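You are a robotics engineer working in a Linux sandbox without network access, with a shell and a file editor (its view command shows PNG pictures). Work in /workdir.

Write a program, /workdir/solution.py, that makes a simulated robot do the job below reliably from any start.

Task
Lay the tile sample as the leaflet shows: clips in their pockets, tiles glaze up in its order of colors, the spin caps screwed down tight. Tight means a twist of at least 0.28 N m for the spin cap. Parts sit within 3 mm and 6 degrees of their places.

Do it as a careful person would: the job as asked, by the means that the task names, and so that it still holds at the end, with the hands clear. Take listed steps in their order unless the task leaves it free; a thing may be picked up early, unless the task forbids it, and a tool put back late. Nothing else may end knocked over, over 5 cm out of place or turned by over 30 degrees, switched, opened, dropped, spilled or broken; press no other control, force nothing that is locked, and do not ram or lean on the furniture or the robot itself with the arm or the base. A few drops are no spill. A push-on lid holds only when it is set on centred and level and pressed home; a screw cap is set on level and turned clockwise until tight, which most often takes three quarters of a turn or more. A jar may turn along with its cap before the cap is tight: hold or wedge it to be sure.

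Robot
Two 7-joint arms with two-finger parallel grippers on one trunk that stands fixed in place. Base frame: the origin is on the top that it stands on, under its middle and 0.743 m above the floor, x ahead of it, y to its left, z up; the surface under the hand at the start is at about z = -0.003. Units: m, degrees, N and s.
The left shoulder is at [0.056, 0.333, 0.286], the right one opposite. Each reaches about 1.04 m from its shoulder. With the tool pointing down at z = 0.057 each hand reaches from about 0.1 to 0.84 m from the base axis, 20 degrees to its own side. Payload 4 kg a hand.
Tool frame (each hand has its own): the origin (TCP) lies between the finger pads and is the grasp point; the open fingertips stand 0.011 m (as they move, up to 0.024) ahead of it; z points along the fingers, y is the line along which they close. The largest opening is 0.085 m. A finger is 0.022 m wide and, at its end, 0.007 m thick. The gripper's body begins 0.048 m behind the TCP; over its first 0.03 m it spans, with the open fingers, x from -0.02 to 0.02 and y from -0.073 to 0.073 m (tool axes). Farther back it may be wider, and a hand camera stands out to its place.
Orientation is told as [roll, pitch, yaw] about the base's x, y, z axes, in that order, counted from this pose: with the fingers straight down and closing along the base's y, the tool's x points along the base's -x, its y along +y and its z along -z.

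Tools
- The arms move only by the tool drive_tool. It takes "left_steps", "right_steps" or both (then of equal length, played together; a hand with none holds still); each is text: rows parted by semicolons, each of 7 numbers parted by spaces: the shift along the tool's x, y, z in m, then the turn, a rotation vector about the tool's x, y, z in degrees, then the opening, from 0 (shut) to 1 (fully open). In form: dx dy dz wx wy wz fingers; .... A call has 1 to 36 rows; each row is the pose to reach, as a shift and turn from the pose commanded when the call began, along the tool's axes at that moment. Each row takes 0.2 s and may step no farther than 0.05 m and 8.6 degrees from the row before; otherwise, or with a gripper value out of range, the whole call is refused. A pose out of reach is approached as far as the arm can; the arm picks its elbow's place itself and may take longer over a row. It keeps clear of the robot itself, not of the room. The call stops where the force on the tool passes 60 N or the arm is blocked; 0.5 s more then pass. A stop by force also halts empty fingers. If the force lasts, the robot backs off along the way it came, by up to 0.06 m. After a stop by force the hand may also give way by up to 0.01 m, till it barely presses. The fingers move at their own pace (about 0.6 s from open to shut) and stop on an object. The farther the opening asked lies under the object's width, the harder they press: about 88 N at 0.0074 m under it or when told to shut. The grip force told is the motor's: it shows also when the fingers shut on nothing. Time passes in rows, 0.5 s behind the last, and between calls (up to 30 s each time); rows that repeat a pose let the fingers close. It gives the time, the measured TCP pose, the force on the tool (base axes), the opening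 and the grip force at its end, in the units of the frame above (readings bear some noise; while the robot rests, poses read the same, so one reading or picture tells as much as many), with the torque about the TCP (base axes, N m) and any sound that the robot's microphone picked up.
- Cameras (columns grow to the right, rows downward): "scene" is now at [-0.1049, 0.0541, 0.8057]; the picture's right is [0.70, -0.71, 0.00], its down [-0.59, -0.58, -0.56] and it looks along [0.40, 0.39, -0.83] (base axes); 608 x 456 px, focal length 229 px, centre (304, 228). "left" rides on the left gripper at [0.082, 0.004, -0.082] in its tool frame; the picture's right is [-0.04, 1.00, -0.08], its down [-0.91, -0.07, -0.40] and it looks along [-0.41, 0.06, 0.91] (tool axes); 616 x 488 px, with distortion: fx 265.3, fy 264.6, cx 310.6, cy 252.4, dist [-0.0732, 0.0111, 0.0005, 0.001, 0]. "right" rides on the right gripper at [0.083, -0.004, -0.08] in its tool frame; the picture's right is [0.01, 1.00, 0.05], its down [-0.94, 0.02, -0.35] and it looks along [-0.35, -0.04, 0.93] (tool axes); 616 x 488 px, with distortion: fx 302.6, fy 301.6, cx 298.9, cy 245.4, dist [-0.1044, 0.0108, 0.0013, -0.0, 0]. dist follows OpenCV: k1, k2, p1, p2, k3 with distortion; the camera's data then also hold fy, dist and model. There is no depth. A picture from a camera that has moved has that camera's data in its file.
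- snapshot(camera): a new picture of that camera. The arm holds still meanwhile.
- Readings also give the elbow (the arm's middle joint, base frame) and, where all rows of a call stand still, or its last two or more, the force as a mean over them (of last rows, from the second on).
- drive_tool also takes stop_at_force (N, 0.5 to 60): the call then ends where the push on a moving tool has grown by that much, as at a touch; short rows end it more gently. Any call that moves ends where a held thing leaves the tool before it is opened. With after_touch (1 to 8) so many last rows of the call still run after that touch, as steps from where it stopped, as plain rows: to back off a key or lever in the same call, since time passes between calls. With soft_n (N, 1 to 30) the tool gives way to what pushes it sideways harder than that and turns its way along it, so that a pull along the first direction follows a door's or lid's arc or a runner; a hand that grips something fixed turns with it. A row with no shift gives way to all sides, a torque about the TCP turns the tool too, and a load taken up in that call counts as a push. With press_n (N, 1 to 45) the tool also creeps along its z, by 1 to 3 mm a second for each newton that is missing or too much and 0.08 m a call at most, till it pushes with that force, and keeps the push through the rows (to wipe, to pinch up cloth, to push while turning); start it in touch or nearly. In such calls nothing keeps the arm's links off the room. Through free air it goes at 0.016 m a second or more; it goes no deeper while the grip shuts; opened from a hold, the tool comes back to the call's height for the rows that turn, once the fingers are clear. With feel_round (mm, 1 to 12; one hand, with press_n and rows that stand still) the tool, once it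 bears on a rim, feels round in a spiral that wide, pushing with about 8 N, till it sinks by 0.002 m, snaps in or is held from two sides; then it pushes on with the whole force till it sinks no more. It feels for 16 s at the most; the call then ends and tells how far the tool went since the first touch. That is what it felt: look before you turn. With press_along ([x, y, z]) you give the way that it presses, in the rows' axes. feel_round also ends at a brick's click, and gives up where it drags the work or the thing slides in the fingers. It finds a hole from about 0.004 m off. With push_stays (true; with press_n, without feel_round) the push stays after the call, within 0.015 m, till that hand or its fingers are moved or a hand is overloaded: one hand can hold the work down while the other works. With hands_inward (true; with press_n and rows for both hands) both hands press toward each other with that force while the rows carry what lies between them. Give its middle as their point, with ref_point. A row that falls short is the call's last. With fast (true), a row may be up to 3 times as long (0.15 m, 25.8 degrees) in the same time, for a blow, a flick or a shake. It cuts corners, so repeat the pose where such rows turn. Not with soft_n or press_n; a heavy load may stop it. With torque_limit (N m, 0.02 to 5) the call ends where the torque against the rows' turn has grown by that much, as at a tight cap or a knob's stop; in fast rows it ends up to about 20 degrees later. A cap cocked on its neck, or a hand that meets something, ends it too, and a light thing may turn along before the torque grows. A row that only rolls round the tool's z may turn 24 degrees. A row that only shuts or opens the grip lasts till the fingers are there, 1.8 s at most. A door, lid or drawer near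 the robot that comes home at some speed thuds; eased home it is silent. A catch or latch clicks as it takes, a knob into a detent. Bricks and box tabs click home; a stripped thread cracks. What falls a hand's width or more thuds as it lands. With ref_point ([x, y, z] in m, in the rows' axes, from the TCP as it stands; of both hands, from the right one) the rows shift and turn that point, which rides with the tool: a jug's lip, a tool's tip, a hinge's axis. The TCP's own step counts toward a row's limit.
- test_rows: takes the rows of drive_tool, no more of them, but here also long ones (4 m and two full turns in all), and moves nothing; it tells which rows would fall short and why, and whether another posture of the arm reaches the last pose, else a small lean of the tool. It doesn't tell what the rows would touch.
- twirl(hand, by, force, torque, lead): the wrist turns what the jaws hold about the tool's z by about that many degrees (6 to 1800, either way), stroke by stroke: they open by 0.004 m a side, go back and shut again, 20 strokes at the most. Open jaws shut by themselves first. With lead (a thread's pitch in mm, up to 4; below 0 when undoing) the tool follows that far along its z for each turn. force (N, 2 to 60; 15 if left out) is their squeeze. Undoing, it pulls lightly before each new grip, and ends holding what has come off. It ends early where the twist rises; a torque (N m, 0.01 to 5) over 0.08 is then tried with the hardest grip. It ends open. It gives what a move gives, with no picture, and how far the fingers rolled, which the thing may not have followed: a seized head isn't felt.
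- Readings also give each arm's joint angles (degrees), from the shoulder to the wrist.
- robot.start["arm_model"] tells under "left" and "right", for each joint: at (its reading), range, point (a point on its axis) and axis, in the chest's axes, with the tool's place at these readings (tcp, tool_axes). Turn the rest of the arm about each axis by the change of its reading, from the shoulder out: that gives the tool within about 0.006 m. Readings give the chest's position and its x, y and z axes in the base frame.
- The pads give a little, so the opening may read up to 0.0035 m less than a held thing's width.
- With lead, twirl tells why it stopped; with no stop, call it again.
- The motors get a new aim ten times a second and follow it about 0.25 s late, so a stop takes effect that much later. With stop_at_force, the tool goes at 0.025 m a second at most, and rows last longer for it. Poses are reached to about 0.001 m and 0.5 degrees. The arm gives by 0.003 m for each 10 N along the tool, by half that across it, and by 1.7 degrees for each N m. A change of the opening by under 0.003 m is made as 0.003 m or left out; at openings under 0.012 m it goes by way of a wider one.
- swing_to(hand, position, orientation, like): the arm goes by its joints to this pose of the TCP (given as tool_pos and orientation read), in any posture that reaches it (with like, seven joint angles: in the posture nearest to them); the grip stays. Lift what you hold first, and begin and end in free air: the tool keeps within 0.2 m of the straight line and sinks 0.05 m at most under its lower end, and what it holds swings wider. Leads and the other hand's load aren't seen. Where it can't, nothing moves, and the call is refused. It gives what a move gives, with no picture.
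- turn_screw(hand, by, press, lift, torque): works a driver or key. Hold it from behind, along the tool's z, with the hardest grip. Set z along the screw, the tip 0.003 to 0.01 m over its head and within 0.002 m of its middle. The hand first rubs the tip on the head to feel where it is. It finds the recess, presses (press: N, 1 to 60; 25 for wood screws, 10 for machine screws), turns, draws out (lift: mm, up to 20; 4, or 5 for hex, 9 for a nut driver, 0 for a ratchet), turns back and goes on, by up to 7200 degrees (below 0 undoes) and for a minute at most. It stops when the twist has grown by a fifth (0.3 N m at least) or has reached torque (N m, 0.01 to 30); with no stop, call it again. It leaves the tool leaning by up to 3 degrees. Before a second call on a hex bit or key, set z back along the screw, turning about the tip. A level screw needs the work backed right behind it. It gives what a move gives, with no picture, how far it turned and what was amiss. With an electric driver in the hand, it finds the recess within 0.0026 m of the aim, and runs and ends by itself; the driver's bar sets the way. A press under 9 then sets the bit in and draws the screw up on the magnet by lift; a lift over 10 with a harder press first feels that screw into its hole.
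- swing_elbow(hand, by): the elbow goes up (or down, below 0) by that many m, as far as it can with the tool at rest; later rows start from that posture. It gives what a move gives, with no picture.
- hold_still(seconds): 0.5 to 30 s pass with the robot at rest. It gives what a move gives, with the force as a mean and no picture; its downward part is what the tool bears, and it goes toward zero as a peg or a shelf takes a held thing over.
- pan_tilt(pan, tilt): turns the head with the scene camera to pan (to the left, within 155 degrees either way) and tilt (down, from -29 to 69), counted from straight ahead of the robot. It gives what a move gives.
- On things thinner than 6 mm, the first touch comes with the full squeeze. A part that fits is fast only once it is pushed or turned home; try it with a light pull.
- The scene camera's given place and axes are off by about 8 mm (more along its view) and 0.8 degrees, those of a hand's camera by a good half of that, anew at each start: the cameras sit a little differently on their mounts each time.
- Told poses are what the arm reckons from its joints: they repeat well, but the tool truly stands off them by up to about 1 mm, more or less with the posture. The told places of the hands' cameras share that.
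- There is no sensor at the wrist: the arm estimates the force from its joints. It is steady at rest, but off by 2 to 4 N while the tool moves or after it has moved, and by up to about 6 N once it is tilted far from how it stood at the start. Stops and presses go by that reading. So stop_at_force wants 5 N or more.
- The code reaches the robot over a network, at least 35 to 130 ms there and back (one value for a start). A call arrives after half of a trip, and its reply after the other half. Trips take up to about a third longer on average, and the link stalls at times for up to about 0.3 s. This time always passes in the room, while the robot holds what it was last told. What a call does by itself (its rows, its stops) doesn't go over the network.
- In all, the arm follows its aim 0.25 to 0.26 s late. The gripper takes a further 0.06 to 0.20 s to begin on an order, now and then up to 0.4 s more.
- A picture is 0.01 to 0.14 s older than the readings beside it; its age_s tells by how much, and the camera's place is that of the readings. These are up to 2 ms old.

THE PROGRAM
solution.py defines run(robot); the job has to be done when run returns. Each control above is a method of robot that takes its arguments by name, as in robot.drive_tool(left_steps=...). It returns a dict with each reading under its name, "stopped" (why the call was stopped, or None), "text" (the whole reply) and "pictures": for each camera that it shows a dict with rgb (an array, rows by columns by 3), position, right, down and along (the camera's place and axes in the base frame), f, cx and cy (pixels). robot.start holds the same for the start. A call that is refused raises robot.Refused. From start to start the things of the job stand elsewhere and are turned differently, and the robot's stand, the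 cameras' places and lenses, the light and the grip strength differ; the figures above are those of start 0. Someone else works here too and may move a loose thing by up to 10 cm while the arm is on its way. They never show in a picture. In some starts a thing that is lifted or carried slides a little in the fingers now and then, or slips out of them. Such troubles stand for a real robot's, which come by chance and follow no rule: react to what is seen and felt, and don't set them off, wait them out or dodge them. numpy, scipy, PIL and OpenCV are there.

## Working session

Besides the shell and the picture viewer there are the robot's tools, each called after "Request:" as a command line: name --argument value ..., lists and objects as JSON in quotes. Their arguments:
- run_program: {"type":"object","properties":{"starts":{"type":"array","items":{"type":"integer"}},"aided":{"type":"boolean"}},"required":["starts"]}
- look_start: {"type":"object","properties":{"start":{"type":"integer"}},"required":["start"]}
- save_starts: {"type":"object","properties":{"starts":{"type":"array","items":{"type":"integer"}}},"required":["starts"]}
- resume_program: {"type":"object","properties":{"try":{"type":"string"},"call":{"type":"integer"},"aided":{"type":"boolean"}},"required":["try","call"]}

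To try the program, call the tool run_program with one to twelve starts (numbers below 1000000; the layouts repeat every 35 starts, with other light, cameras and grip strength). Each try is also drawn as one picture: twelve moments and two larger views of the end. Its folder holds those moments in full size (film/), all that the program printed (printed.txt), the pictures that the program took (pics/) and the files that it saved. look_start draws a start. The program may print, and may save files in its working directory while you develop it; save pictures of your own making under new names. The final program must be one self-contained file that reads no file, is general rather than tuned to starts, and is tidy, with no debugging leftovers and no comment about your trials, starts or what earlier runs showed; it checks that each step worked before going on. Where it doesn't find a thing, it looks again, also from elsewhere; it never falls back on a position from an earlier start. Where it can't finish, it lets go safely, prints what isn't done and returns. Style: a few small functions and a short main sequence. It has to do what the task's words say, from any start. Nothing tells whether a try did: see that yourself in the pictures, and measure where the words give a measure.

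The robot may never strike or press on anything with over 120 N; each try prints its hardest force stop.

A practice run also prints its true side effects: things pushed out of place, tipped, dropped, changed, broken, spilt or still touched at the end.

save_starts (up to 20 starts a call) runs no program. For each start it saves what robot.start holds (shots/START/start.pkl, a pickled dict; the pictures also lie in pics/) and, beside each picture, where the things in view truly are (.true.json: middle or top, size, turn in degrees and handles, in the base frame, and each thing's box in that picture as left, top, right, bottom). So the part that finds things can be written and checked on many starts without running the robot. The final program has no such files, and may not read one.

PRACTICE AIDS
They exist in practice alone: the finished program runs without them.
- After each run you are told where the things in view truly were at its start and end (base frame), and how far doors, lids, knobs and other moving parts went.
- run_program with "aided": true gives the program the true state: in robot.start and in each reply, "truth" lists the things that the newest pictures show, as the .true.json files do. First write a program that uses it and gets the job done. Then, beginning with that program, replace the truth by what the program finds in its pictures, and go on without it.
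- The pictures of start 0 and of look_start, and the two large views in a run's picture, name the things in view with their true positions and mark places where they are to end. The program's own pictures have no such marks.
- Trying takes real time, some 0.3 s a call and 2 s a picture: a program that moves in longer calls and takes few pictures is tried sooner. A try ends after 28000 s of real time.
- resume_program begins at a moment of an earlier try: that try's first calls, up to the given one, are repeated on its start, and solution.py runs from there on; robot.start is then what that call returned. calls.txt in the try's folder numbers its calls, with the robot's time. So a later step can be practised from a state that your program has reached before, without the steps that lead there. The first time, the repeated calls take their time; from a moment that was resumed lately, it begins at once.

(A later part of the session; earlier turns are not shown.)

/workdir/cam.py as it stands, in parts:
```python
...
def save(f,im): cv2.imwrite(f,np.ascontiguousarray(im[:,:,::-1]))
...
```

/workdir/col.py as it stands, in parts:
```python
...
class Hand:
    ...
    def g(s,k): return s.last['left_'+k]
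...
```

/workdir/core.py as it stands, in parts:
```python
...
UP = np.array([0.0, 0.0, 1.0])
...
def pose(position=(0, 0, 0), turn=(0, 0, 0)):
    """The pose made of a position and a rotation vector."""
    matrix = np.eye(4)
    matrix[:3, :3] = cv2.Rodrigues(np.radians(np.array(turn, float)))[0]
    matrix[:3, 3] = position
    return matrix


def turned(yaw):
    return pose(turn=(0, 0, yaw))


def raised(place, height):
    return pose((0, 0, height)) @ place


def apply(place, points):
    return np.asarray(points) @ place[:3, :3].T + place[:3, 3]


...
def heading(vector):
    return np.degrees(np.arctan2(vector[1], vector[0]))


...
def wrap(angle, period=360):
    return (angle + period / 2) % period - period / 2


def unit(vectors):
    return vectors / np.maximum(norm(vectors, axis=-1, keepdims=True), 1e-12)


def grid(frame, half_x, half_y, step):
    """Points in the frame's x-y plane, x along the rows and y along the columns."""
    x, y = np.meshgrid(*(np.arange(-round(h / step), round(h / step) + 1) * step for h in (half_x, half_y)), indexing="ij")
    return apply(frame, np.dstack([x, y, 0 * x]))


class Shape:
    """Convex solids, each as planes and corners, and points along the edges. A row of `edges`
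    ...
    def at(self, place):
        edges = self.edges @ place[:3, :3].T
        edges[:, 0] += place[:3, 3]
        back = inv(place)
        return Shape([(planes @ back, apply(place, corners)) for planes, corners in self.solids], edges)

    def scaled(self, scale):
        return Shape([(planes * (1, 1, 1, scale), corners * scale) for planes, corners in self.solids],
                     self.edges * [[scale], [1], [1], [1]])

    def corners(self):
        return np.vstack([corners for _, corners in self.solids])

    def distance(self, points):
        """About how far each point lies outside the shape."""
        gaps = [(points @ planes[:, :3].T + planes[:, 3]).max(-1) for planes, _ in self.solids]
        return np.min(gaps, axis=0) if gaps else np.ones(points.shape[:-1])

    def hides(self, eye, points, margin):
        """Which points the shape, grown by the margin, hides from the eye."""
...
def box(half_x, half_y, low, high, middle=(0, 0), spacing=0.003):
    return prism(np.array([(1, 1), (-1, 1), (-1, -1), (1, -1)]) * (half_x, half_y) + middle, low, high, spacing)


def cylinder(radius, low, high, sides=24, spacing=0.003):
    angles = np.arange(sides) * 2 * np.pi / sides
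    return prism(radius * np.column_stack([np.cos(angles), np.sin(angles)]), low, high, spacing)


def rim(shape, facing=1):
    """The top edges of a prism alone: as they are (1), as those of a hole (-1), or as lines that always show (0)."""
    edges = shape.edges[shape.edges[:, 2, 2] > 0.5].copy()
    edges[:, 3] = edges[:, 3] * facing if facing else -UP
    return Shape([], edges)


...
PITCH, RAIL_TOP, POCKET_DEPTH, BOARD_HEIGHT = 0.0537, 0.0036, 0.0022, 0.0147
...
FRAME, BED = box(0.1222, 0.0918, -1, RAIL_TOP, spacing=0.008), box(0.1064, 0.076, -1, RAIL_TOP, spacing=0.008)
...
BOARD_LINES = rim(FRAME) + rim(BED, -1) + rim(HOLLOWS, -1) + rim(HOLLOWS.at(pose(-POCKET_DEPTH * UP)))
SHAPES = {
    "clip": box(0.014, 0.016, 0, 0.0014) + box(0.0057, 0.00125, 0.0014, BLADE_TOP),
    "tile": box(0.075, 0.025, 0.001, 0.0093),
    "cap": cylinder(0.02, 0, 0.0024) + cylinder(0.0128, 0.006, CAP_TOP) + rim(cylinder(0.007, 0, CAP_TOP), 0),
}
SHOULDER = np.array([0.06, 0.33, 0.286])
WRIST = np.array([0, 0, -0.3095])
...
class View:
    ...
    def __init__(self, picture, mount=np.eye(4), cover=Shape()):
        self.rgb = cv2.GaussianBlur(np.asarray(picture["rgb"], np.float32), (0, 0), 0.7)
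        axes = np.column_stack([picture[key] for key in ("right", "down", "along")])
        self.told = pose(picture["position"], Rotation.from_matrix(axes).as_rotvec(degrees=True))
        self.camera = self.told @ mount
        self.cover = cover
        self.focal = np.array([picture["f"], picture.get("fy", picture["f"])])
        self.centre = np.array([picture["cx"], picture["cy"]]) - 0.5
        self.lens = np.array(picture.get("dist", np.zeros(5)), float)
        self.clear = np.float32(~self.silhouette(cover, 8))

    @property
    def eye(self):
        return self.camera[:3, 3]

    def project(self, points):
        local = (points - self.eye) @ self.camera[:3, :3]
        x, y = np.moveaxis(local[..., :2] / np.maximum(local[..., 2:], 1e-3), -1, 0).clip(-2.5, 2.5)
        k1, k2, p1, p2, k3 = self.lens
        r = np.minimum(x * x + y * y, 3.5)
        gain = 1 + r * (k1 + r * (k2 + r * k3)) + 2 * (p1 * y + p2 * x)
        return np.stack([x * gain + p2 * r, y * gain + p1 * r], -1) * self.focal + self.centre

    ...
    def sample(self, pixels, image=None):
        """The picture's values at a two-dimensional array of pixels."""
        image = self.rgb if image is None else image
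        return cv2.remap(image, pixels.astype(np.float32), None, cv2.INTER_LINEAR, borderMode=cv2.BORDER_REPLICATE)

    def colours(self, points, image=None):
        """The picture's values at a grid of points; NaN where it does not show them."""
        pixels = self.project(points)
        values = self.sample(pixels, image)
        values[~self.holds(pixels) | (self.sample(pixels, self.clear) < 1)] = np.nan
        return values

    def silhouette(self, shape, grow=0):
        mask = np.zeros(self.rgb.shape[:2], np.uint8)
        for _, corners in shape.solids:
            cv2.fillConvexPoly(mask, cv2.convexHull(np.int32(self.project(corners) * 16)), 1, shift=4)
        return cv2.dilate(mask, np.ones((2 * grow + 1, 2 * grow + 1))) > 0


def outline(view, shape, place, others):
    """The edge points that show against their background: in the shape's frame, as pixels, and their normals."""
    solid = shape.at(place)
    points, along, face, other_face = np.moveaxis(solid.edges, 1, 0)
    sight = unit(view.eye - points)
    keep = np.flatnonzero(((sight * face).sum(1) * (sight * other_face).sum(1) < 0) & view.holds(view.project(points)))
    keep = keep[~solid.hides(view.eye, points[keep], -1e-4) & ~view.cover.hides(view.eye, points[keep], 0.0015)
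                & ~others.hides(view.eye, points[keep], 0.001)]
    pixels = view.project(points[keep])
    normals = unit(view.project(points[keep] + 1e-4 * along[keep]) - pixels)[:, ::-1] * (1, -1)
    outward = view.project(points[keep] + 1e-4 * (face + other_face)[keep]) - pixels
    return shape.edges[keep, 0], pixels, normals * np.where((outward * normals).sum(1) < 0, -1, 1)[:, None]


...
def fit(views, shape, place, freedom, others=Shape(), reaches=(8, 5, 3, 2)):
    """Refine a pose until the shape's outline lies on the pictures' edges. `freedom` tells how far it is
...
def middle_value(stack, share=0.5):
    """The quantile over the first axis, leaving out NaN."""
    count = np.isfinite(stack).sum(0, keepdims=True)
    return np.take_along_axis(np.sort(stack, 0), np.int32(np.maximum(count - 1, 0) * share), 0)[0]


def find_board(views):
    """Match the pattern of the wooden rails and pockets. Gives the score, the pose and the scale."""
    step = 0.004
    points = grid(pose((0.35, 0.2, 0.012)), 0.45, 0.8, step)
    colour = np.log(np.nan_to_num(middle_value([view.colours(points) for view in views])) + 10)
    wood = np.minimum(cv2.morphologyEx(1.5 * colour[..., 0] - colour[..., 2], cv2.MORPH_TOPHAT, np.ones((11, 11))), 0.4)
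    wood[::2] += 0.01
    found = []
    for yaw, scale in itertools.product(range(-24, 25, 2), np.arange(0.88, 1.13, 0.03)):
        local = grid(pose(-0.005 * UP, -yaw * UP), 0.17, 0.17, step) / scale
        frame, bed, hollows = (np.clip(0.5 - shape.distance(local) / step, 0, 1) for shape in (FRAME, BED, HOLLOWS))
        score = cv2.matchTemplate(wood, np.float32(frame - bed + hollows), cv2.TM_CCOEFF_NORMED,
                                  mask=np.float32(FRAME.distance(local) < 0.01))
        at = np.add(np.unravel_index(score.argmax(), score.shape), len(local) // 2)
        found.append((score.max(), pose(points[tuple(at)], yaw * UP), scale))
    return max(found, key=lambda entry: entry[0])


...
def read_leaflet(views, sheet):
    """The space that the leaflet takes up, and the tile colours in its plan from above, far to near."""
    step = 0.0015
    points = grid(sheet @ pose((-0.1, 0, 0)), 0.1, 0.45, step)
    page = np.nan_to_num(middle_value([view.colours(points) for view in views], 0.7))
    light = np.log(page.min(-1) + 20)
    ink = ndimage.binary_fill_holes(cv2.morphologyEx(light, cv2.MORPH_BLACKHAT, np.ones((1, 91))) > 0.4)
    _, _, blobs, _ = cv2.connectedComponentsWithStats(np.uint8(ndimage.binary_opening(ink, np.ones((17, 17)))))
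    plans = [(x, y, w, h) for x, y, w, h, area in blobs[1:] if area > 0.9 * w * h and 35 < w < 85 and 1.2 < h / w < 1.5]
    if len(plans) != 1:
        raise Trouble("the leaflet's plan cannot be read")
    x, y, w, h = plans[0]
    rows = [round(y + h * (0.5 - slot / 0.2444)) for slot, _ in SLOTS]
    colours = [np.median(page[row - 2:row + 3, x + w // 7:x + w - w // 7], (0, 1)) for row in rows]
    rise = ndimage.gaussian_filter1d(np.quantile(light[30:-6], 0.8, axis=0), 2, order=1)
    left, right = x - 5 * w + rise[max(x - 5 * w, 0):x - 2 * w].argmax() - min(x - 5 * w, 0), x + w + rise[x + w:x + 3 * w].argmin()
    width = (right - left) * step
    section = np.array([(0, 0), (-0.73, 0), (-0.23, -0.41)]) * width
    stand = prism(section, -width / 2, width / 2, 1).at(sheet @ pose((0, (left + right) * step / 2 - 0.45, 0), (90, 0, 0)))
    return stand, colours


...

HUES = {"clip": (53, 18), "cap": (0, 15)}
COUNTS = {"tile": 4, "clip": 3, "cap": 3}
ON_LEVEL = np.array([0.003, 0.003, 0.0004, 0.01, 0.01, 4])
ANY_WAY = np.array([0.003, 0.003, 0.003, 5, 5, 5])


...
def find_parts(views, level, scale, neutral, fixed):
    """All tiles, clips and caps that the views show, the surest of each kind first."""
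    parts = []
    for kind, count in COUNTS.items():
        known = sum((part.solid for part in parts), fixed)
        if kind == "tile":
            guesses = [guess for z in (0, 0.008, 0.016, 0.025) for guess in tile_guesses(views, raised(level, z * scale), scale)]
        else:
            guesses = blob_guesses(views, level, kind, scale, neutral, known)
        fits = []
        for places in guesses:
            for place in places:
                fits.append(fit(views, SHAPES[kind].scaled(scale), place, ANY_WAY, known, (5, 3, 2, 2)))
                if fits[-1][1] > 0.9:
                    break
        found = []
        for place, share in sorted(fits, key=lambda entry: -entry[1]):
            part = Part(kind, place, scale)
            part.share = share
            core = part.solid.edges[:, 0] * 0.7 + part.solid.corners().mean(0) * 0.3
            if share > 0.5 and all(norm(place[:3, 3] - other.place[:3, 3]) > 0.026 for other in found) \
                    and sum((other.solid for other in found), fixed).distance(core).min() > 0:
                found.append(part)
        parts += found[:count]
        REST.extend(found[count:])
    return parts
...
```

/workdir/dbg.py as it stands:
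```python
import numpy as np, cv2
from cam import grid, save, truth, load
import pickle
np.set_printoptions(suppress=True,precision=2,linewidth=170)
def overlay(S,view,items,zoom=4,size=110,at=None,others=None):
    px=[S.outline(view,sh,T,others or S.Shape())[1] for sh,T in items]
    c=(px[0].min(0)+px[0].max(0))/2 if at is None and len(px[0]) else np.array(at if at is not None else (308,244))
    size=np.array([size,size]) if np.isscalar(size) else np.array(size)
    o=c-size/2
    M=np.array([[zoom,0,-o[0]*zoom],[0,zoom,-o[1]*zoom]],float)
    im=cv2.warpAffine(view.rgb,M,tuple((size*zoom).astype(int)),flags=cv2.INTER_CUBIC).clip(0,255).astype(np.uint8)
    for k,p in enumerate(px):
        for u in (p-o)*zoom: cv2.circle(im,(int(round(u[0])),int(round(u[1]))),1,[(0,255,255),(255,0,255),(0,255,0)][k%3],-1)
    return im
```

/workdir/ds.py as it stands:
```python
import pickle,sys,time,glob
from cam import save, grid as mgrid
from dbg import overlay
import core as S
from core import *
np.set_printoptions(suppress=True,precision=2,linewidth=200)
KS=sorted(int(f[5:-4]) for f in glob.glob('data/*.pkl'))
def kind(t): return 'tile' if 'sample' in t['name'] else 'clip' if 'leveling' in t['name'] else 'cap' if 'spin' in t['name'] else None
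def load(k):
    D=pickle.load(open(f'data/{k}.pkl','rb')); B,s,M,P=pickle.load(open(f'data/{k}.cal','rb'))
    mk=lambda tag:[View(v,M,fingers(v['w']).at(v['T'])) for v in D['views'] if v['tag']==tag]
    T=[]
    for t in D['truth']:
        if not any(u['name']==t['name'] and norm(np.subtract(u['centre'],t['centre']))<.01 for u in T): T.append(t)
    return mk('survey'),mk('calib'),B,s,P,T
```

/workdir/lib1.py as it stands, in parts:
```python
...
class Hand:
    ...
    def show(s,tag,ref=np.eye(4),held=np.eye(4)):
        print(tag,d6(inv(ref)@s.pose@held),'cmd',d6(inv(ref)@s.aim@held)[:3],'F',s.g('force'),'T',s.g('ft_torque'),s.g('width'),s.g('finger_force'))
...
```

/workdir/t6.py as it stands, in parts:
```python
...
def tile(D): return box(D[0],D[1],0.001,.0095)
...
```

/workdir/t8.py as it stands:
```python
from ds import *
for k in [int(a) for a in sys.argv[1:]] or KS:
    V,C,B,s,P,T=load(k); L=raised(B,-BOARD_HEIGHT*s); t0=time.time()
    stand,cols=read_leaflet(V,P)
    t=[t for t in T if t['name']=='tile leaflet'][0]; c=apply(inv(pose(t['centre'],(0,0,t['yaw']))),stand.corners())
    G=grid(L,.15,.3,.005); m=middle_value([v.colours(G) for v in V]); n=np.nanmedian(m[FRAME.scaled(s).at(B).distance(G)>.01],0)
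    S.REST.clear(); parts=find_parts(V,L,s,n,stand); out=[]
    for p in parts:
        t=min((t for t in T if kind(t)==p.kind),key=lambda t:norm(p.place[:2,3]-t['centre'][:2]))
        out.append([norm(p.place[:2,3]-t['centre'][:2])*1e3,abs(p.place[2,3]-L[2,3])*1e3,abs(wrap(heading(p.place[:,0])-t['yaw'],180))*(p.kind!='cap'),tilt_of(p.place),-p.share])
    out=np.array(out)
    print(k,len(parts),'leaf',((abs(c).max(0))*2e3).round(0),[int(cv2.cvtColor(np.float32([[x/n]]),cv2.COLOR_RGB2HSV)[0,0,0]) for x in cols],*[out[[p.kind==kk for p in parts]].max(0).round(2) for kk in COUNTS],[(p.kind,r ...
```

```bash
cd /workdir && python - <<'EOF'
s=open('src/d_board.py').read()
a=s.index('    left, right = x - 5'); b=s.index('    width = (right')
s=s[:a]+'''    across = (np.arange(len(rise)) - x) / w
    left, right = (rise * (abs(across + 3.8) < 0.35)).argmax(), (rise * (abs(across - 1.6) < 0.2)).argmin()
'''+s[b:]
s=s.replace('''    colours = [np.median(page[row - 2:row + 3, x + w // 7:x + w - w // 7], (0, 1)) for row in rows]
''','''    paper = np.median(page[y:y + h, x + w + 3:x + w + 12], (0, 1))
    stripes = [np.median(page[row - 2:row + 3, x + w // 7:x + w - w // 7], (0, 1)) for row in rows]
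    _, order = linear_sum_assignment([unlikeness(2 * stripe / paper) for stripe in stripes])
''').replace("return stand, colours","return stand, [list(GLAZES)[k] for k in order]")
s=s.replace('''def find_board(''','''def unlikeness(colour):
    """How far a colour, taken relative to the table's, lies from each of the glazes."""
    hue, saturation, value = np.vstack([cv2.cvtColor(np.float32([[colour]]), cv2.COLOR_RGB2HSV)[0], *GLAZES.values()]).T
    tint, light = saturation * np.exp(1j * np.radians(hue)), 0.4 * np.log(value + 0.01)
    return np.nan_to_num(np.hypot(abs(tint[1:] - tint[0]), light[1:] - light[0]), nan=1)


def find_board(''')
open('src/d_board.py','w').write(s)
s=open('src/b_models.py').read()
s=s.replace('''SHAPES = {''','''SLAB = box(0.075, 0.025, 0.001, 0.0093, spacing=0.005)
ENDS = Shape([], SLAB.edges[abs(SLAB.edges[:, 1, 1]) > 0.5])
SHAPES = {''').replace('''box(0.075, 0.025, 0.001, 0.0093),''','SLAB + ENDS + ENDS,')
s=s.replace('''SHOULDER =''','''HUES = {"clip": (53, 18), "cap": (0, 15)}
GLAZES = {"green": (128, 0.35, 1.0), "white": (0, 0, 1.8), "orange": (21, 0.74, 1.5), "blue": (221, 0.53, 1.2)}

BASES = sum((cylinder(0.047, -0.02, 0.33, 8, 1).at(pose((0.06, y, 0))) for y in (0.33, -0.33)), Shape())
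SHOULDER =''')
open('src/b_models.py','w').write(s)
s=open('src/c_view.py').read()
s=s.replace("        self.cover = cover\n","        self.cover = cover + BASES\n")
s=s.replace("        self.clear = np.float32(~self.silhouette(cover, 8))\n","        self.clear = np.float32(~self.silhouette(self.cover, 6))\n")
s=s.replace('''            cv2.fillConvexPoly(mask, cv2.convexHull(np.int32(self.project(corners) * 16)), 1, shift=4)
''','''            points = np.linspace(corners, corners[::-1], 12).reshape(-1, 3)
            points = points[unit(points - self.eye) @ self.camera[:3, 2] > 0.4]
            if len(points):
                cv2.fillConvexPoly(mask, cv2.convexHull(np.int32(self.project(points) * 16)), 1, shift=4)
''').replace("corners, corners[::-1], 12","*np.split(corners, 2), 12")
open('src/c_view.py','w').write(s)
EOF
cat > src/e_parts.py <<'EOF'
# ---------------------------------------------------------------- finding the parts

ON_LEVEL = np.array([0.003, 0.003, 0.00003, 0.01, 0.01, 4])
ANY_WAY = np.array([0.003, 0.003, 0.003, 5, 5, 5])


class Part:
    """A clip, tile or cap. Its pose has its origin in the middle of its underside."""

    def __init__(self, kind, place, scale):
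        self.kind, self.name, self.place, self.shape, self.score = kind, kind, place, SHAPES[kind].scaled(scale), 0

    @property
    def solid(self):
        return self.shape.at(self.place)


def solids(parts, start=Shape()):
    return sum((part.solid for part in parts), start)


def consensus(values):
    """The mean over the views, held down where few of them show the point."""
    return np.nansum(values, 0) / np.maximum(np.isfinite(values).sum(0), 3)


def coloured(view, kind, neutral):
    hue, saturation, value = cv2.split(cv2.cvtColor(np.float32(view.rgb / neutral), cv2.COLOR_RGB2HSV))
    return np.float32((abs(wrap(hue - HUES[kind][0])) < HUES[kind][1]) & (saturation > 0.42) & (value > 0.3))


def measure(views, part, freedom, others, neutral, reaches=(5, 3, 2, 2)):
    """Fit the part to the views, and score it by how well its outline and its colour agree with them."""
    part.place, share = fit(views, part.shape, part.place, freedom, others, reaches)
    if part.kind == "tile":
        face = [view.colours(grid(part.place @ pose(0.009 * UP), 0.06, 0.01, 0.01)) for view in views]
        distances = unlikeness(middle_value(np.reshape(face, (-1, 3)), 0.4) / neutral)
        part.name, part.score = list(GLAZES)[distances.argmin()] + " tile", share - max(distances.min() - 0.2, 0)
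        return part
    sides = [np.zeros((1, 2))]
    for view in views:
        _, pixels, normals = outline(view, part.shape, part.place, others)
        if len(pixels):
            sides.append(view.sample(pixels[:, None] + normals[:, None] * [[-1.5], [3]], coloured(view, part.kind, neutral)))
    part.score = (share + np.vstack(sides).mean(0) @ (1, -1)) / 2
    return part


def tile_guesses(views, level, scale):
    """Poses on that level where the pictures show four edges that make a tile."""
    step = 0.0025
    points = grid(raised(level, 0.009 * scale), 0.45, 0.55, step)
    slopes = (np.gradient(np.log(view.colours(points) + 20), axis=(0, 1)) for view in views)
    field = consensus([np.dstack([(dx ** 2 - dy ** 2).sum(-1), (2 * dx * dy).sum(-1)])
                       / ((dx ** 2 + dy ** 2).sum(-1, keepdims=True) + 0.003) for dx, dy in slopes])
    scores = []
    for yaw in range(0, 180, 3):
        spots, _, _, normals = np.moveaxis(rim(SHAPES["tile"]).scaled(scale).at(turned(yaw)).edges, 1, 0)
        x, y, _ = normals.T
        kernel = np.zeros((75, 75, 2))
        np.add.at(kernel, tuple(np.int32(spots[:, :2] / step + 37.5).T), np.column_stack([x * x - y * y, 2 * x * y]))
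        scores.append(sum(cv2.filter2D(np.float32(field[..., k]), -1, kernel[..., k]) for k in (0, 1)) / len(spots))
    best, yaws = np.max(scores, 0), 3 * np.argmax(scores, 0) + heading(level[:, 0])
    peaks = (best == ndimage.maximum_filter(best, 21)) & (best > 0.4)
    return [pose(point - 0.009 * scale * UP, yaw * UP) for point, yaw in zip(points[peaks], yaws[peaks])]


def lumps(views, masks, level, known):
    """Clumps of points in space that most views show in the masks."""
    space = np.array([grid(raised(level, z), 0.45, 0.55, 0.003) for z in np.arange(0.002, 0.06, 0.004)])
    solid = np.array([consensus([view.colours(layer, mask) for view, mask in zip(views, masks)]) for layer in space]) > 0.6
    solid[solid] = known.distance(space[solid]) > 0.003
    labels, count = ndimage.label(ndimage.binary_dilation(solid.any(0)))
    clumps = [space[solid & (labels == label)] for label in range(1, count + 1)]
    return [clump for clump in clumps if 6 < len(clump) < 2500]


def best_overlap(views, masks, shape, middle, tilt):
    """The pose with that tilt, near the middle, in which the shape lies best within the masks."""
    inside = np.vstack([np.linspace(corners, corners.mean(0), 6)[1:4].reshape(-1, 3) for _, corners in shape.solids])
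    places = [pose(middle + shift, yaw * UP) @ pose(turn=tilt) @ pose(-height * UP) for yaw in range(0, 360, 12)
              for height in (0.003, 0.007, 0.011, 0.016, 0.022, 0.03)
              for shift in grid(np.eye(4), 0.003, 0.003, 0.003).reshape(-1, 3)]
    spots = np.array([apply(place, inside) for place in places])
    soft = [view.colours(spots, cv2.blur(mask, (5, 5))) for view, mask in zip(views, masks)]
    return places[consensus(soft).mean(1).argmax()]


def candidates(views, kind, level, scale, neutral, known):
    """Measured guesses for parts of a kind. Those that do not stand flat on the table need a better fit."""
    def tried(place, freedom, doubt):
        part = measure(views, Part(kind, place, scale), freedom, known, neutral)
        part.score -= doubt
        return part

    if kind == "tile":
        yield from (tried(place, ON_LEVEL, 0) for place in tile_guesses(views, level, scale))
        for height in (0.007, BOARD_HEIGHT, 0.023):
            yield from (tried(place, ANY_WAY, 0.15) for place in tile_guesses(views, raised(level, height * scale), scale))
        return
    masks = [coloured(view, kind, neutral) for view in views]
    for lump in lumps(views, masks, level, known):
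        for tilt in ((0, 0, 0), (108, 0, 0), (0, 108, 0) if kind == "clip" else (180, 0, 0)):
            place = best_overlap(views, masks, SHAPES[kind].scaled(scale), lump.mean(0), tilt)
            if not any(tilt):
                yield (standing := tried(raised(place, level[2, 3] - place[2, 3]), ON_LEVEL, 0))
                if standing.score > 0.8:
                    break
            yield tried(place, ANY_WAY, 0.1)


def find_parts(views, level, scale, neutral, fixed):
    """All tiles, clips and caps that the views show."""
    parts = []
    for kind, count in (("tile", 1), ("clip", 3), ("cap", 3)):
        for part in sorted(candidates(views, kind, level, scale, neutral, solids(parts, fixed)), key=lambda p: -p.score):
            core = 0.7 * part.solid.edges[:, 0] + 0.3 * part.solid.corners().mean(0)
            alike = [other for other in parts if other.kind == kind]
            if (part.score > 0.5 and solids(alike, fixed).distance(core).min() > (0 if kind == "tile" else 0.003)):
                if [other.name for other in alike].count(part.name) < count:
                    parts.append(part)
                else:
                    REST.append(part)
    return parts
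REST = []

EOF
cat src/[a-e]_*.py > core.py; sed -i 's/-p.share/-p.score/; s/p.share/p.score/; s/\[int(cv2.*for x in cols\]/"".join(c[0] for c in cols)/; s/in COUNTS/in SHAPES/; s/(p.kind,round/(p.name,round/; s/\[:4\]/[:2]/' t8.py; python t8.py 0 1 3 5 8 9 11 > o1 & python t8.py 16 19 21 24 30 32 33 > o2; wait; cat o1 o2
```

```text
0 10 leaf [460. 215. 289.] gwob [ 1.4   0.02  1.17  0.   -0.81] [ 0.97  4.44  0.5   3.46 -0.77] [ 1.07  0.01  0.    0.   -0.72] [('white tile', 0.62), ('white tile', 0.57)] 20s
1 10 leaf [449. 214. 286.] gwob [ 1.05  0.01  0.76  0.   -0.79] [ 1.18  0.25  0.3   0.   -0.73] [ 1.1   0.01  0.    0.   -0.72] [('white tile', 0.66), ('white tile', 0.65)] 24s
3 10 leaf [455. 214. 286.] gwob [ 0.79  0.02 82.27  0.   -0.53] [ 1.4   5.31  0.52  3.8  -0.71] [  0.7    7.84   0.   178.12  -0.75] [('white tile', 0.55), ('white tile', 0.55)] 20s
5 10 leaf [455. 216. 291.] gwob [ 0.76  0.01  0.74  0.   -0.77] [ 0.92  0.04  0.46  0.   -0.76] [ 0.93  0.01  0.    0.   -0.67] [('white tile', 0.55), ('white tile', 0.55)] 31s
8 10 leaf [414. 196. 265.] gwob [ 2.41  0.01 88.7   0.   -0.56] [ 1.47  0.13  0.44  0.   -0.78] [  1.11   9.36   0.   171.06  -0.8 ] [('white tile', 0.52), ('white tile', 0.5)] 28s
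9 9 leaf [462. 216. 291.] gwob [ 0.53  0.02  0.82  0.   -0.77] [ 0.6   0.15  0.33  0.   -0.77] [  0.72   6.09   0.   173.58  -0.71] [('white tile', 0.52), ('white tile', 0.52)] 26s
11 10 leaf [439. 208. 284.] gwob [ 0.84  0.02  0.9   0.   -0.81] [ 0.31  0.02  0.36  0.   -0.76] [  1.49   9.83   0.   175.6   -0.73] [('white tile', 0.57), ('white tile', 0.57)] 25s
16 10 leaf [433. 205. 279.] gwob [ 1.01  0.02  0.34  0.   -0.79] [ 0.78  0.31  0.49  0.   -0.78] [ 1.12  0.01  0.    0.   -0.71] [('white tile', 0.53)] 21s
19 10 leaf [419. 199. 267.] gwob [ 0.85  0.01  1.13  0.   -0.76] [ 0.85  0.1   0.07  0.   -0.87] [  1.87  10.47   0.   169.8   -0.85] [('white tile', 0.6), ('white tile', 0.6)] 25s
21 10 leaf [446. 214. 286.] gwob [ 0.4   0.01  0.9   0.   -0.7 ] [ 0.8   3.08  0.27  7.7  -0.72] [  2.24  10.96   0.   162.44  -0.7 ] [('white tile', 0.5), ('white tile', 0.5)] 23s
24 10 leaf [407. 194. 262.] gwob [ 1.68  0.01  0.21  0.   -0.78] [ 0.71  0.15  0.46  0.   -0.81] [  2.05   7.95   0.   166.88  -0.72] [('white tile', 0.53)] 29s
30 10 leaf [393. 187. 252.] gwob [ 0.64  0.02  0.29  0.   -0.81] [ 1.1   0.03  0.48  0.   -0.77] [  0.73   5.9    0.   176.03  -0.66] [('white tile', 0.54), ('white tile', 0.54)] 21s
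32 10 leaf [418. 199. 265.] gwob [ 0.61  0.02  0.77  0.   -0.76] [ 0.8   3.95  0.38  4.45 -0.73] [  1.63   9.07   0.   173.17  -0.65] [] 25s
33 10 leaf [445. 209. 281.] gwob [ 1.01  0.02  0.42  0.   -0.78] [ 0.84  0.22  0.34  0.   -0.81] [ 0.8   0.01  0.    0.   -0.73] [] 26s
```

```bash
cd /workdir && cat > t9.py <<'EOF'
from ds import *
ims=[]
for k,kd,xy in((19,'cap',(.105,-.148)),(9,'clip',(.274,.143)),(3,'tile',(.05,.452)),(8,'tile',(.04,.166))):
    V,C,B,s,P,T=load(k); L=raised(B,-BOARD_HEIGHT*s)
    G=grid(L,.15,.3,.005); m=middle_value([v.colours(G) for v in V]); n=np.nanmedian(m[FRAME.scaled(s).at(B).distance(G)>.01],0)
    for t in T:
        if kind(t)!=kd: continue
        p=measure(V,Part(kd,pose(t['centre'][:2]+[L[2,3]],(0,0,t['yaw'])),s),ON_LEVEL,Shape(),n); print(k,p.name,t['centre'],round(p.score,2),round(fit(V,p.shape,p.place,ON_LEVEL,reaches=(2,))[1],2))
        if norm(np.subtract(t['centre'][:2],xy))<.01:
            W=sorted(V,key=lambda v:-len(outline(v,p.shape,p.place,Shape())[0])/norm(v.eye-p.place[:3,3])**2)
            ims+=[overlay(S,v,[(p.shape,p.place)],zoom=4 if kd!='tile' else 1.6,size=50 if kd!='tile' else 125) for v in W[:6]]
save('v/a.png',mgrid(ims,6))
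EOF
python t9.py
```

```text
19 cap [0.287, -0.102, 0.007] 0.74 0.83
19 cap [0.105, -0.148, 0.007] 0.7 0.85
19 cap [0.21, -0.076, 0.007] 0.69 0.83
9 clip [0.274, 0.143, 0.023] 0.76 0.89
9 clip [0.183, 0.476, 0.023] 0.77 0.94
9 clip [0.218, 0.228, 0.023] 0.78 0.93
3 green tile [0.309, 0.639, 0.001] 0.84 0.84
3 white tile [0.417, 0.589, 0.001] 0.83 0.83
3 orange tile [0.145, 0.566, 0.001] 0.7 0.7
3 blue tile [0.05, 0.452, 0.001] 0.83 0.82
8 green tile [0.215, 0.189, -0.005] 0.88 0.88
8 white tile [0.402, 0.217, -0.005] 0.81 0.81
8 orange tile [0.312, 0.23, -0.005] 0.78 0.78
8 blue tile [0.04, 0.166, -0.005] 0.91 0.91
```

View /workdir/v/a.png

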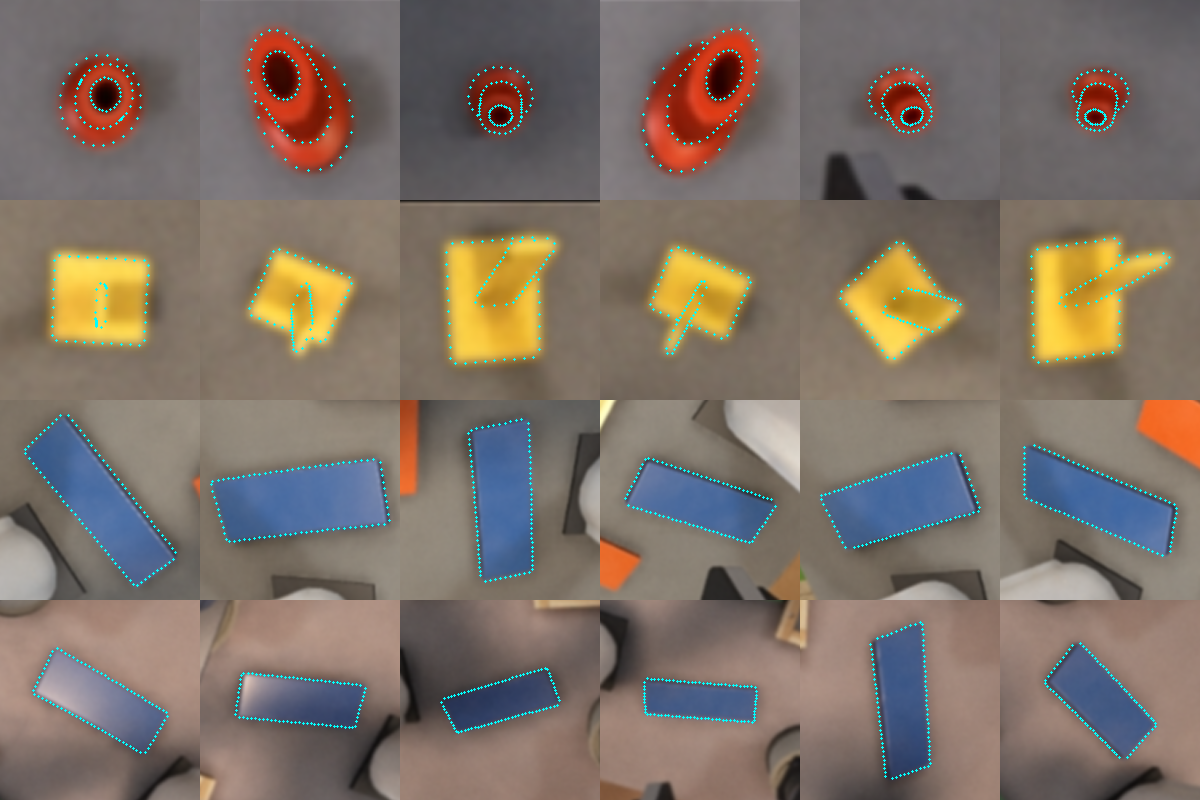

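```bash
cd /workdir && python - <<'EOF'
s=open('src/c_view.py').read()
s=s.replace('''    keep = keep[~solid.hides(view.eye, points[keep], -1e-4) & ~view.cover''','''    behind = points - 0.1 * sight * (norm(face + other_face, axis=1, keepdims=True) > 0.1)
    keep = keep[~solid.hides(view.eye, behind[keep], -1e-4) & ~view.cover''')
open('src/c_view.py','w').write(s)
s=open('src/e_parts.py').read()
s=s.replace("outline(view, part.shape, part.place, others)","outline(view, part.shape.without_lines(), part.place, others)")
open('src/e_parts.py','w').write(s)
s=open('src/a_geo.py').read()
s=s.replace('''    def corners(self):''','''    def without_lines(self):
        return Shape(self.solids, self.edges[norm(self.edges[:, 2] + self.edges[:, 3], axis=1) > 0.1])

    def corners(self):''')
open('src/a_geo.py','w').write(s)
EOF
cat src/[a-e]_*.py > core.py; python - <<'EOF'
from ds import *
for k in(3,8,9):
    V,C,B,s,P,T=load(k); L=raised(B,-BOARD_HEIGHT*s); stand,_=read_leaflet(V,P)
    G=grid(L,.15,.3,.005); m=middle_value([v.colours(G) for v in V]); n=np.nanmedian(m[FRAME.scaled(s).at(B).distance(G)>.01],0)
    if k!=9: print([(g[:2,3].round(3).tolist(),round(heading(g[:,0]))) for g in tile_guesses(V,L,s)])
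    print([(p.name,p.place[:2,3].round(3).tolist(),round(heading(p.place[:,0])),round(float(p.score),2)) for p in find_parts(V,L,s,n,stand)])
EOF
```

```text
[([0.048, 0.451], 8), ([0.098, 0.513], 95), ([0.146, 0.565], 179), ([0.24, 0.378], 95), ([0.302, -0.079], 5), ([0.286, 0.435], 5), ([0.31, 0.638], 77), ([0.36, 0.439], 5), ([0.387, 0.338], 5), ([0.415, 0.396], 95), ([0.417, 0.59], 104), ([0.661, -0.109], 5), ([0.659, -0.059], 5)]
[('blue tile', [0.049, 0.452], 9, 0.84), ('green tile', [0.31, 0.639], 78, 0.84), ('white tile', [0.417, 0.589], 104, 0.83), ('orange tile', [0.146, 0.566], -180, 0.71), ('clip', [0.189, 0.213], 90, 0.95), ('clip', [0.182, 0.305], 26, 0.95), ('clip', [0.114, 0.263], 101, 0.65), ('cap', [0.316, 0.211], 168, 0.99), ('cap', [0.307, 0.151], 60, 0.99), ('cap', [0.463, 0.143], 0, 0.94)]
[([0.041, 0.167], 106), ([0.201, 0.016], 91), ([0.216, 0.189], 97), ([0.245, 0.067], 1), ([0.311, 0.23], 100), ([0.315, 0.068], 1), ([0.355, 0.271], 178), ([0.361, 0.019], 91), ([0.403, 0.217], 88), ([0.576, -0.529], 1)]
[('blue tile', [0.04, 0.166], 105, 0.91), ('green tile', [0.215, 0.188], 97, 0.88), ('white tile', [0.403, 0.217], 89, 0.81), ('orange tile', [0.312, 0.23], 98, 0.78), ('clip', [0.377, -0.208], 47, 0.95), ('clip', [0.353, -0.146], 144, 0.95), ('clip', [0.14, -0.317], 95, 0.75), ('cap', [0.189, -0.118], 16, 0.98), ('cap', [0.141, -0.237], 22, 0.96), ('cap', [0.256, -0.173], 31, 0.95)]
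[('blue tile', [0.436, 0.618], 93, 0.89), ('green tile', [0.276, 0.597], 98, 0.83), ('white tile', [0.069, 0.55], 42, 0.78), ('orange tile', [0.349, 0.597], 94, 0.77), ('clip', [0.274, 0.143], 19, 0.94), ('clip', [0.183, 0.476], 123, 0.88), ('cap', [0.181, 0.113], 52, 0.99), ('cap', [0.047, 0.234], 19, 0.96), ('cap', [0.412, 0.166], 0, 0.96)]
```

```bash
cd /workdir && python - <<'EOF'
s=open('src/e_parts.py').read()
a=s.index("        for tilt in ((0, 0, 0), (108"); b=s.index("def find_parts")
s=s[:a]+'''        place = best_overlap(views, masks, SHAPES[kind].scaled(scale), lump.mean(0), (0, 0, 0))
        places = [place @ turned(yaw) for yaw in (range(0, 180, 30) if kind == "clip" else [0])]
        standing = [tried(raised(place, level[2, 3] - place[2, 3]), ON_LEVEL, 0) for place in places]
        yield from standing
        if max(part.score for part in standing) < 0.85:
            for tilt in ((108, 0, 0), (0, 108, 0) if kind == "clip" else (180, 0, 0)):
                places.append(best_overlap(views, masks, SHAPES[kind].scaled(scale), lump.mean(0), tilt))
            yield from (tried(place, ANY_WAY, 0.1) for place in places)


'''+s[b:]
s=s.replace("0.00003, 0.01, 0.01, 4]","0.0001, 0.01, 0.01, 8]")
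open('src/e_parts.py','w').write(s)
EOF
cat src/[a-e]_*.py > core.py; sed -i 's/^    out=np.array(out)/    out=np.array(out); pickle.dump((stand,parts,n),open(f"data\/{k}.parts","wb"))/' t8.py; export OMP_NUM_THREADS=1 OPENBLAS_NUM_THREADS=1; python t8.py 0 1 3 5 8 9 11 > o1 & python t8.py 16 19 21 24 30 32 33 > o2; wait; cat o1 o2
```

```text
0 10 leaf [460. 215. 289.] gwob [ 1.46  0.18  0.79  0.   -0.97] [ 0.97  4.44  0.5   3.46 -0.77] [ 1.03  0.09  0.    0.   -0.99] [('white tile', 0.61), ('white tile', 0.57)] 20s
1 10 leaf [449. 214. 286.] gwob [ 1.05  0.13  0.41  0.   -0.91] [ 1.18  0.27  0.29  0.   -0.73] [ 1.04  0.07  0.    0.   -0.96] [('white tile', 0.66), ('white tile', 0.65)] 29s
3 10 leaf [455. 214. 286.] gwob [ 0.67  0.19  0.61  0.   -0.95] [ 1.37  5.31  0.51  3.8  -0.71] [ 1.06  0.07  0.    0.   -0.94] [('white tile', 0.55), ('white tile', 0.55)] 18s
5 10 leaf [455. 216. 291.] gwob [ 0.76  0.1   0.89  0.   -0.93] [ 0.94  0.17  0.46  0.   -0.76] [ 0.93  0.07  0.    0.   -0.95] [('white tile', 0.55), ('white tile', 0.55)] 35s
8 10 leaf [414. 196. 265.] gwob [ 1.58  0.12  1.26  0.   -0.95] [ 1.43  0.22  0.43  0.   -0.78] [ 1.79  0.08  0.    0.   -0.96] [('white tile', 0.52), ('white tile', 0.5)] 32s
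9 9 leaf [462. 216. 291.] gwob [ 0.38  0.19  0.69  0.   -0.88] [ 0.6   0.32  0.32  0.   -0.77] [ 0.69  0.07  0.    0.   -0.96] [('white tile', 0.52), ('white tile', 0.52)] 27s
11 10 leaf [439. 208. 284.] gwob [ 0.81  0.2   0.73  0.   -0.95] [ 0.29  0.11  0.36  0.   -0.76] [ 0.79  0.11  0.    0.   -0.97] [('white tile', 0.57), ('white tile', 0.57)] 37s
16 10 leaf [433. 205. 279.] gwob [ 0.93  0.19  0.22  0.   -0.93] [ 0.8   0.25  0.49  0.   -0.79] [ 1.12  0.11  0.    0.   -0.93] [('white tile', 0.53)] 21s
19 10 leaf [419. 199. 267.] gwob [ 0.91  0.09  1.24  0.   -0.93] [ 0.86  0.11  0.08  0.   -0.87] [ 0.97  0.05  0.    0.   -0.99] [('white tile', 0.6), ('white tile', 0.6)] 29s
21 10 leaf [446. 214. 286.] gwob [ 0.45  0.09  1.13  0.   -0.87] [ 0.8   3.08  0.27  7.7  -0.73] [ 0.8   0.11  0.    0.   -0.98] [('white tile', 0.5), ('white tile', 0.5)] 23s
24 10 leaf [407. 194. 262.] gwob [ 1.56  0.11  0.75  0.   -0.93] [ 0.71  0.12  0.47  0.   -0.81] [ 1.99  0.08  0.    0.   -0.95] [('white tile', 0.53)] 32s
30 10 leaf [393. 187. 252.] gwob [ 0.64  0.2   0.55  0.   -0.94] [ 1.67  3.37  0.62 10.34 -0.77] [ 0.66  0.1   0.    0.   -0.89] [('white tile', 0.54), ('white tile', 0.54)] 24s
32 10 leaf [418. 199. 265.] gwob [ 0.51  0.16  0.85  0.   -0.94] [ 0.83  3.95  0.37  4.45 -0.73] [ 1.38  0.06  0.    0.   -0.94] [] 25s
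33 10 leaf [445. 209. 281.] gwob [ 1.16  0.17  0.86  0.   -0.94] [ 0.85  0.21  0.34  0.   -0.81] [ 0.71  0.09  0.    0.   -0.89] [] 39s
```

```bash
cd /workdir && python - <<'EOF'
from ds import *
V,C,B,s,P,T=load(9); L=raised(B,-BOARD_HEIGHT*s); stand,parts,n=pickle.load(open('data/9.parts','rb'))
pt=apply(pose([.218,.228,L[2,3]+.002],(0,0,161)),[[(0,.01,0),(0,-.01,0)]])
print([cv2.cvtColor(v.colours(pt)/n,cv2.COLOR_RGB2HSV)[0,:,:2].round(1).tolist() for v in V if np.isfinite(v.colours(pt)).all()][:9].__repr__().replace('00000','')[:0],n)
for v in V:
    c=v.colours(pt)
    if np.isfinite(c).all(): print(cv2.cvtColor(c/n,cv2.COLOR_RGB2HSV)[0].ravel())
print([(l.mean(0).round(3),len(l)) for l in lumps(V,[coloured(v,'clip',n) for v in V],L,Shape())])
def tile(a,b,h):
    sl=box(a,b,0,h,spacing=.005); r=rim(sl,0); e=Shape([],r.edges[abs(r.edges[:,1,1])>.5])
    return Shape(sl.solids)+r+e+e
for k in(0,3,21,32):
    V,C,B,s,P,T=load(k); L=raised(B,-BOARD_HEIGHT*s)
    for sh in(SHAPES['tile'],tile(.075,.025,.0093),tile(.0747,.0247,.0096),tile(.0744,.0244,.0098)):
        o=[fit(V+C,sh.scaled(s),pose(t['centre'][:2]+[L[2,3]],(0,0,t['yaw'])),ANY_WAY*(1,1,.3,.01,.01,1),reaches=(4,2,2)) for t in T if kind(t)=='tile']
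        print(k,np.array([x[1] for x in o]),np.array([x[0][2,3]-L[2,3] for x in o])*1e3)
EOF
```

```text
 [127.36 113.19  97.85]
[49.25  0.75  1.71 49.81  0.7   1.93]
[44.37  0.8   0.93 46.59  0.75  1.37]
[43.2   0.83  1.21 47.14  0.68  1.82]
[48.19  0.72  1.64 49.57  0.68  1.9 ]
[50.72  0.62  1.93 44.84  0.81  1.28]
[47.88  0.67  1.79 51.13  0.61  1.99]
[49.1   0.71  1.7  47.95  0.68  1.82]
[50.21  0.64  1.8  51.36  0.56  1.99]
[45.15  0.79  1.34 48.87  0.71  1.85]
[48.71  0.58  1.74 46.59  0.57  1.88]
[42.92  0.82  1.1  46.39  0.72  1.73]
[45.16  0.76  1.48 48.17  0.72  1.94]
[(array([0.19, 0.47, 0.01]), 593), (array([0.26, 0.4 , 0.01]), 258), (array([0.28, 0.15, 0.02]), 824), (array([ 0.27, -0.19,  0.05]), 41), (array([0.33, 0.32, 0.01]), 64), (array([0.52, 0.38, 0.05]), 83), (array([0.71, 0.51, 0.04]), 9), (array([0.76, 0.65, 0.01]), 20)]
0 [0.88 0.68 0.76 0.75] [ 0.04  0.58  0.35 -0.01]
0 [0.95 1.   0.99 0.98] [0.32 0.37 0.18 0.05]
0 [1. 1. 1. 1.] [ 0.22  0.22  0.05 -0.05]
0 [1. 1. 1. 1.] [ 0.18  0.33  0.09 -0.08]
3 [0.79 0.77 0.69 0.84] [0.48 0.75 0.36 0.26]
3 [0.97 1.   0.99 1.  ] [0.27 0.32 0.33 0.45]
3 [1. 1. 1. 1.] [0.01 0.19 0.12 0.34]
3 [1.   0.99 1.   1.  ] [-0.12  0.16  0.1   0.34]
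21 [0.75 0.82 0.74 0.83] [0.03 1.86 0.07 2.13]
21 [0.98 1.   0.99 1.  ] [0.01 0.53 0.15 0.08]
21 [0.98 1.   1.   1.  ] [ 0.06  0.57  0.08 -0.22]
21 [1. 1. 1. 1.] [ 0.08  0.74  0.16 -0.38]
32 [0.88 0.78 0.78 0.75] [0.26 1.82 2.04 0.52]
32 [0.96 1.   1.   0.97] [0.   0.57 0.47 0.19]
32 [0.98 1.   1.   0.98] [-0.05  0.36  0.18  0.06]
32 [0.99 1.   1.   0.99] [-0.12  0.23 -0.1   0.03]
```

```bash
cd /workdir && python - <<'EOF'
s=open('src/b_models.py').read()
a=s.index('SLAB = '); b=s.index('SHAPES = ')
s=s[:a]+'''BOARD = box(0.1222, 0.0918, -BOARD_HEIGHT, RAIL_TOP, spacing=1)
GLAZE = rim(box(0.0746, 0.0246, 0, 0.0097, spacing=0.005), 0)
ENDS = Shape([], GLAZE.edges[abs(GLAZE.edges[:, 1, 1]) > 0.5])
'''+s[b:]
s=s.replace('SLAB + ENDS + ENDS','Shape(box(0.075, 0.025, 0, 0.0097).solids) + GLAZE + ENDS + ENDS')
open('src/b_models.py','w').write(s)
s=open('src/e_parts.py').read()
s=s.replace("saturation > 0.42","saturation > 0.48")
s=s.replace("in lumps(views, masks, level, known)","in lumps(views, masks, level, known + BOARD.scaled(scale).at(raised(level, BOARD_HEIGHT * scale)))")
s=s.replace("part.score > 0.5 ","part.score > 0.6 ")
s=s.replace('''REST = []
''','''REST = []


def find_clutter(views, level, neutral, known):
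    """Points on whatever else stands on the table: those through which hardly any view sees bare table."""
    masks = []
    for view in views:
        rough = cv2.morphologyEx(np.log(view.rgb + 20), cv2.MORPH_GRADIENT, np.ones((3, 3))).max(-1) > 0.16
        busy = cv2.morphologyEx(np.uint8(rough), cv2.MORPH_CLOSE, cv2.getStructuringElement(cv2.MORPH_ELLIPSE, (17, 17)))
        masks.append(np.where(view.silhouette(known, 4), np.nan, busy).astype(np.float32))
    points = []
    for height in np.arange(0.015, 0.29, 0.007):
        layer = grid(raised(level, height), 0.42, 0.56, 0.007)
        seen = np.array([view.colours(layer, mask) for view, mask in zip(views, masks)])
        points.append(layer[consensus(seen) > 0.85])
    return np.vstack(points)

''')
open('src/e_parts.py','w').write(s)
EOF
cat src/[a-e]_*.py > core.py; export OMP_NUM_THREADS=1 OPENBLAS_NUM_THREADS=1; python t8.py 0 1 3 5 8 9 11 > o1 & python t8.py 16 19 21 24 30 32 33 > o2; wait; cat o1 o2 | sed 's/leaf.*gwob//'
cat > t10.py <<'EOF'
from ds import *
ims=[]
for k in(5,11,19,24,32,8):
    V,C,B,s,P,T=load(k); L=raised(B,-BOARD_HEIGHT*s); stand,parts,n=pickle.load(open(f'data/{k}.parts','rb')); t0=time.time()
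    pts=find_clutter(V,L,n,solids(parts,stand+BOARD.scaled(s).at(B))); print(len(pts),time.time()-t0)
    im=np.nan_to_num(middle_value([v.colours(grid(L@turned(180),.42,.56,.0025)) for v in V])).astype(np.uint8)
    for x,y,z in apply(inv(L),pts): cv2.circle(im,(int((.56-y)/.0025),int((.42-x)/.0025)),1,cv2.applyColorMap(np.uint8([[255-z*850]]),cv2.COLORMAP_JET)[0,0].tolist(),-1)
    for t in T:
        if 'goose' in t['name']:
            c=apply(inv(L)@pose(t['centre'],(0,0,t['yaw'])),np.array([(1,1,0),(-1,1,0),(-1,-1,0),(1,-1,0)])*t['size']/2)
            cv2.polylines(im,[np.int32(np.c_[.56-c[:,1],.42-c[:,0]]/.0025)],True,(255,255,255))
    ims.append(im)
save('v/a.png',mgrid(ims,3))
EOF
python t10.py
```

```text
17349 0.8609921932220459
10180 0.8221039772033691
17262 0.7779502868652344
10636 0.7551393508911133
7967 0.7240471839904785
11684 0.7545719146728516Traceback (most recent call last):
  File "/workdir/t8.py", line 12, in <module>
    print(k,len(parts),'leaf',((abs(c).max(0))*2e3).round(0),"".join(c[0] for c in cols),*[out[[p.kind==kk for p in parts]].max(0).round(2) for kk in SHAPES],[(p.name,round(float(p.score),2)) for p in S.REST][:2],'%.0fs'%(time.time()-t0))
                                                                                           ~~~~~~~~~~~~~~~~~~~~~~~~~~~~~~~~~~~~^^^
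    return umr_maximum(a, axis, None, out, keepdims, initial, where)
ValueError: zero-size array to reduction operation maximum which has no identity
Traceback (most recent call last):
  File "/workdir/t8.py", line 12, in <module>
    print(k,len(parts),'leaf',((abs(c).max(0))*2e3).round(0),"".join(c[0] for c in cols),*[out[[p.kind==kk for p in parts]].max(0).round(2) for kk in SHAPES],[(p.name,round(float(p.score),2)) for p in S.REST][:2],'%.0fs'%(time.time()-t0))
                                                                                           ~~~~~~~~~~~~~~~~~~~~~~~~~~~~~~~~~~~~^^^
ValueError: zero-size array to reduction operation maximum which has no identity
```

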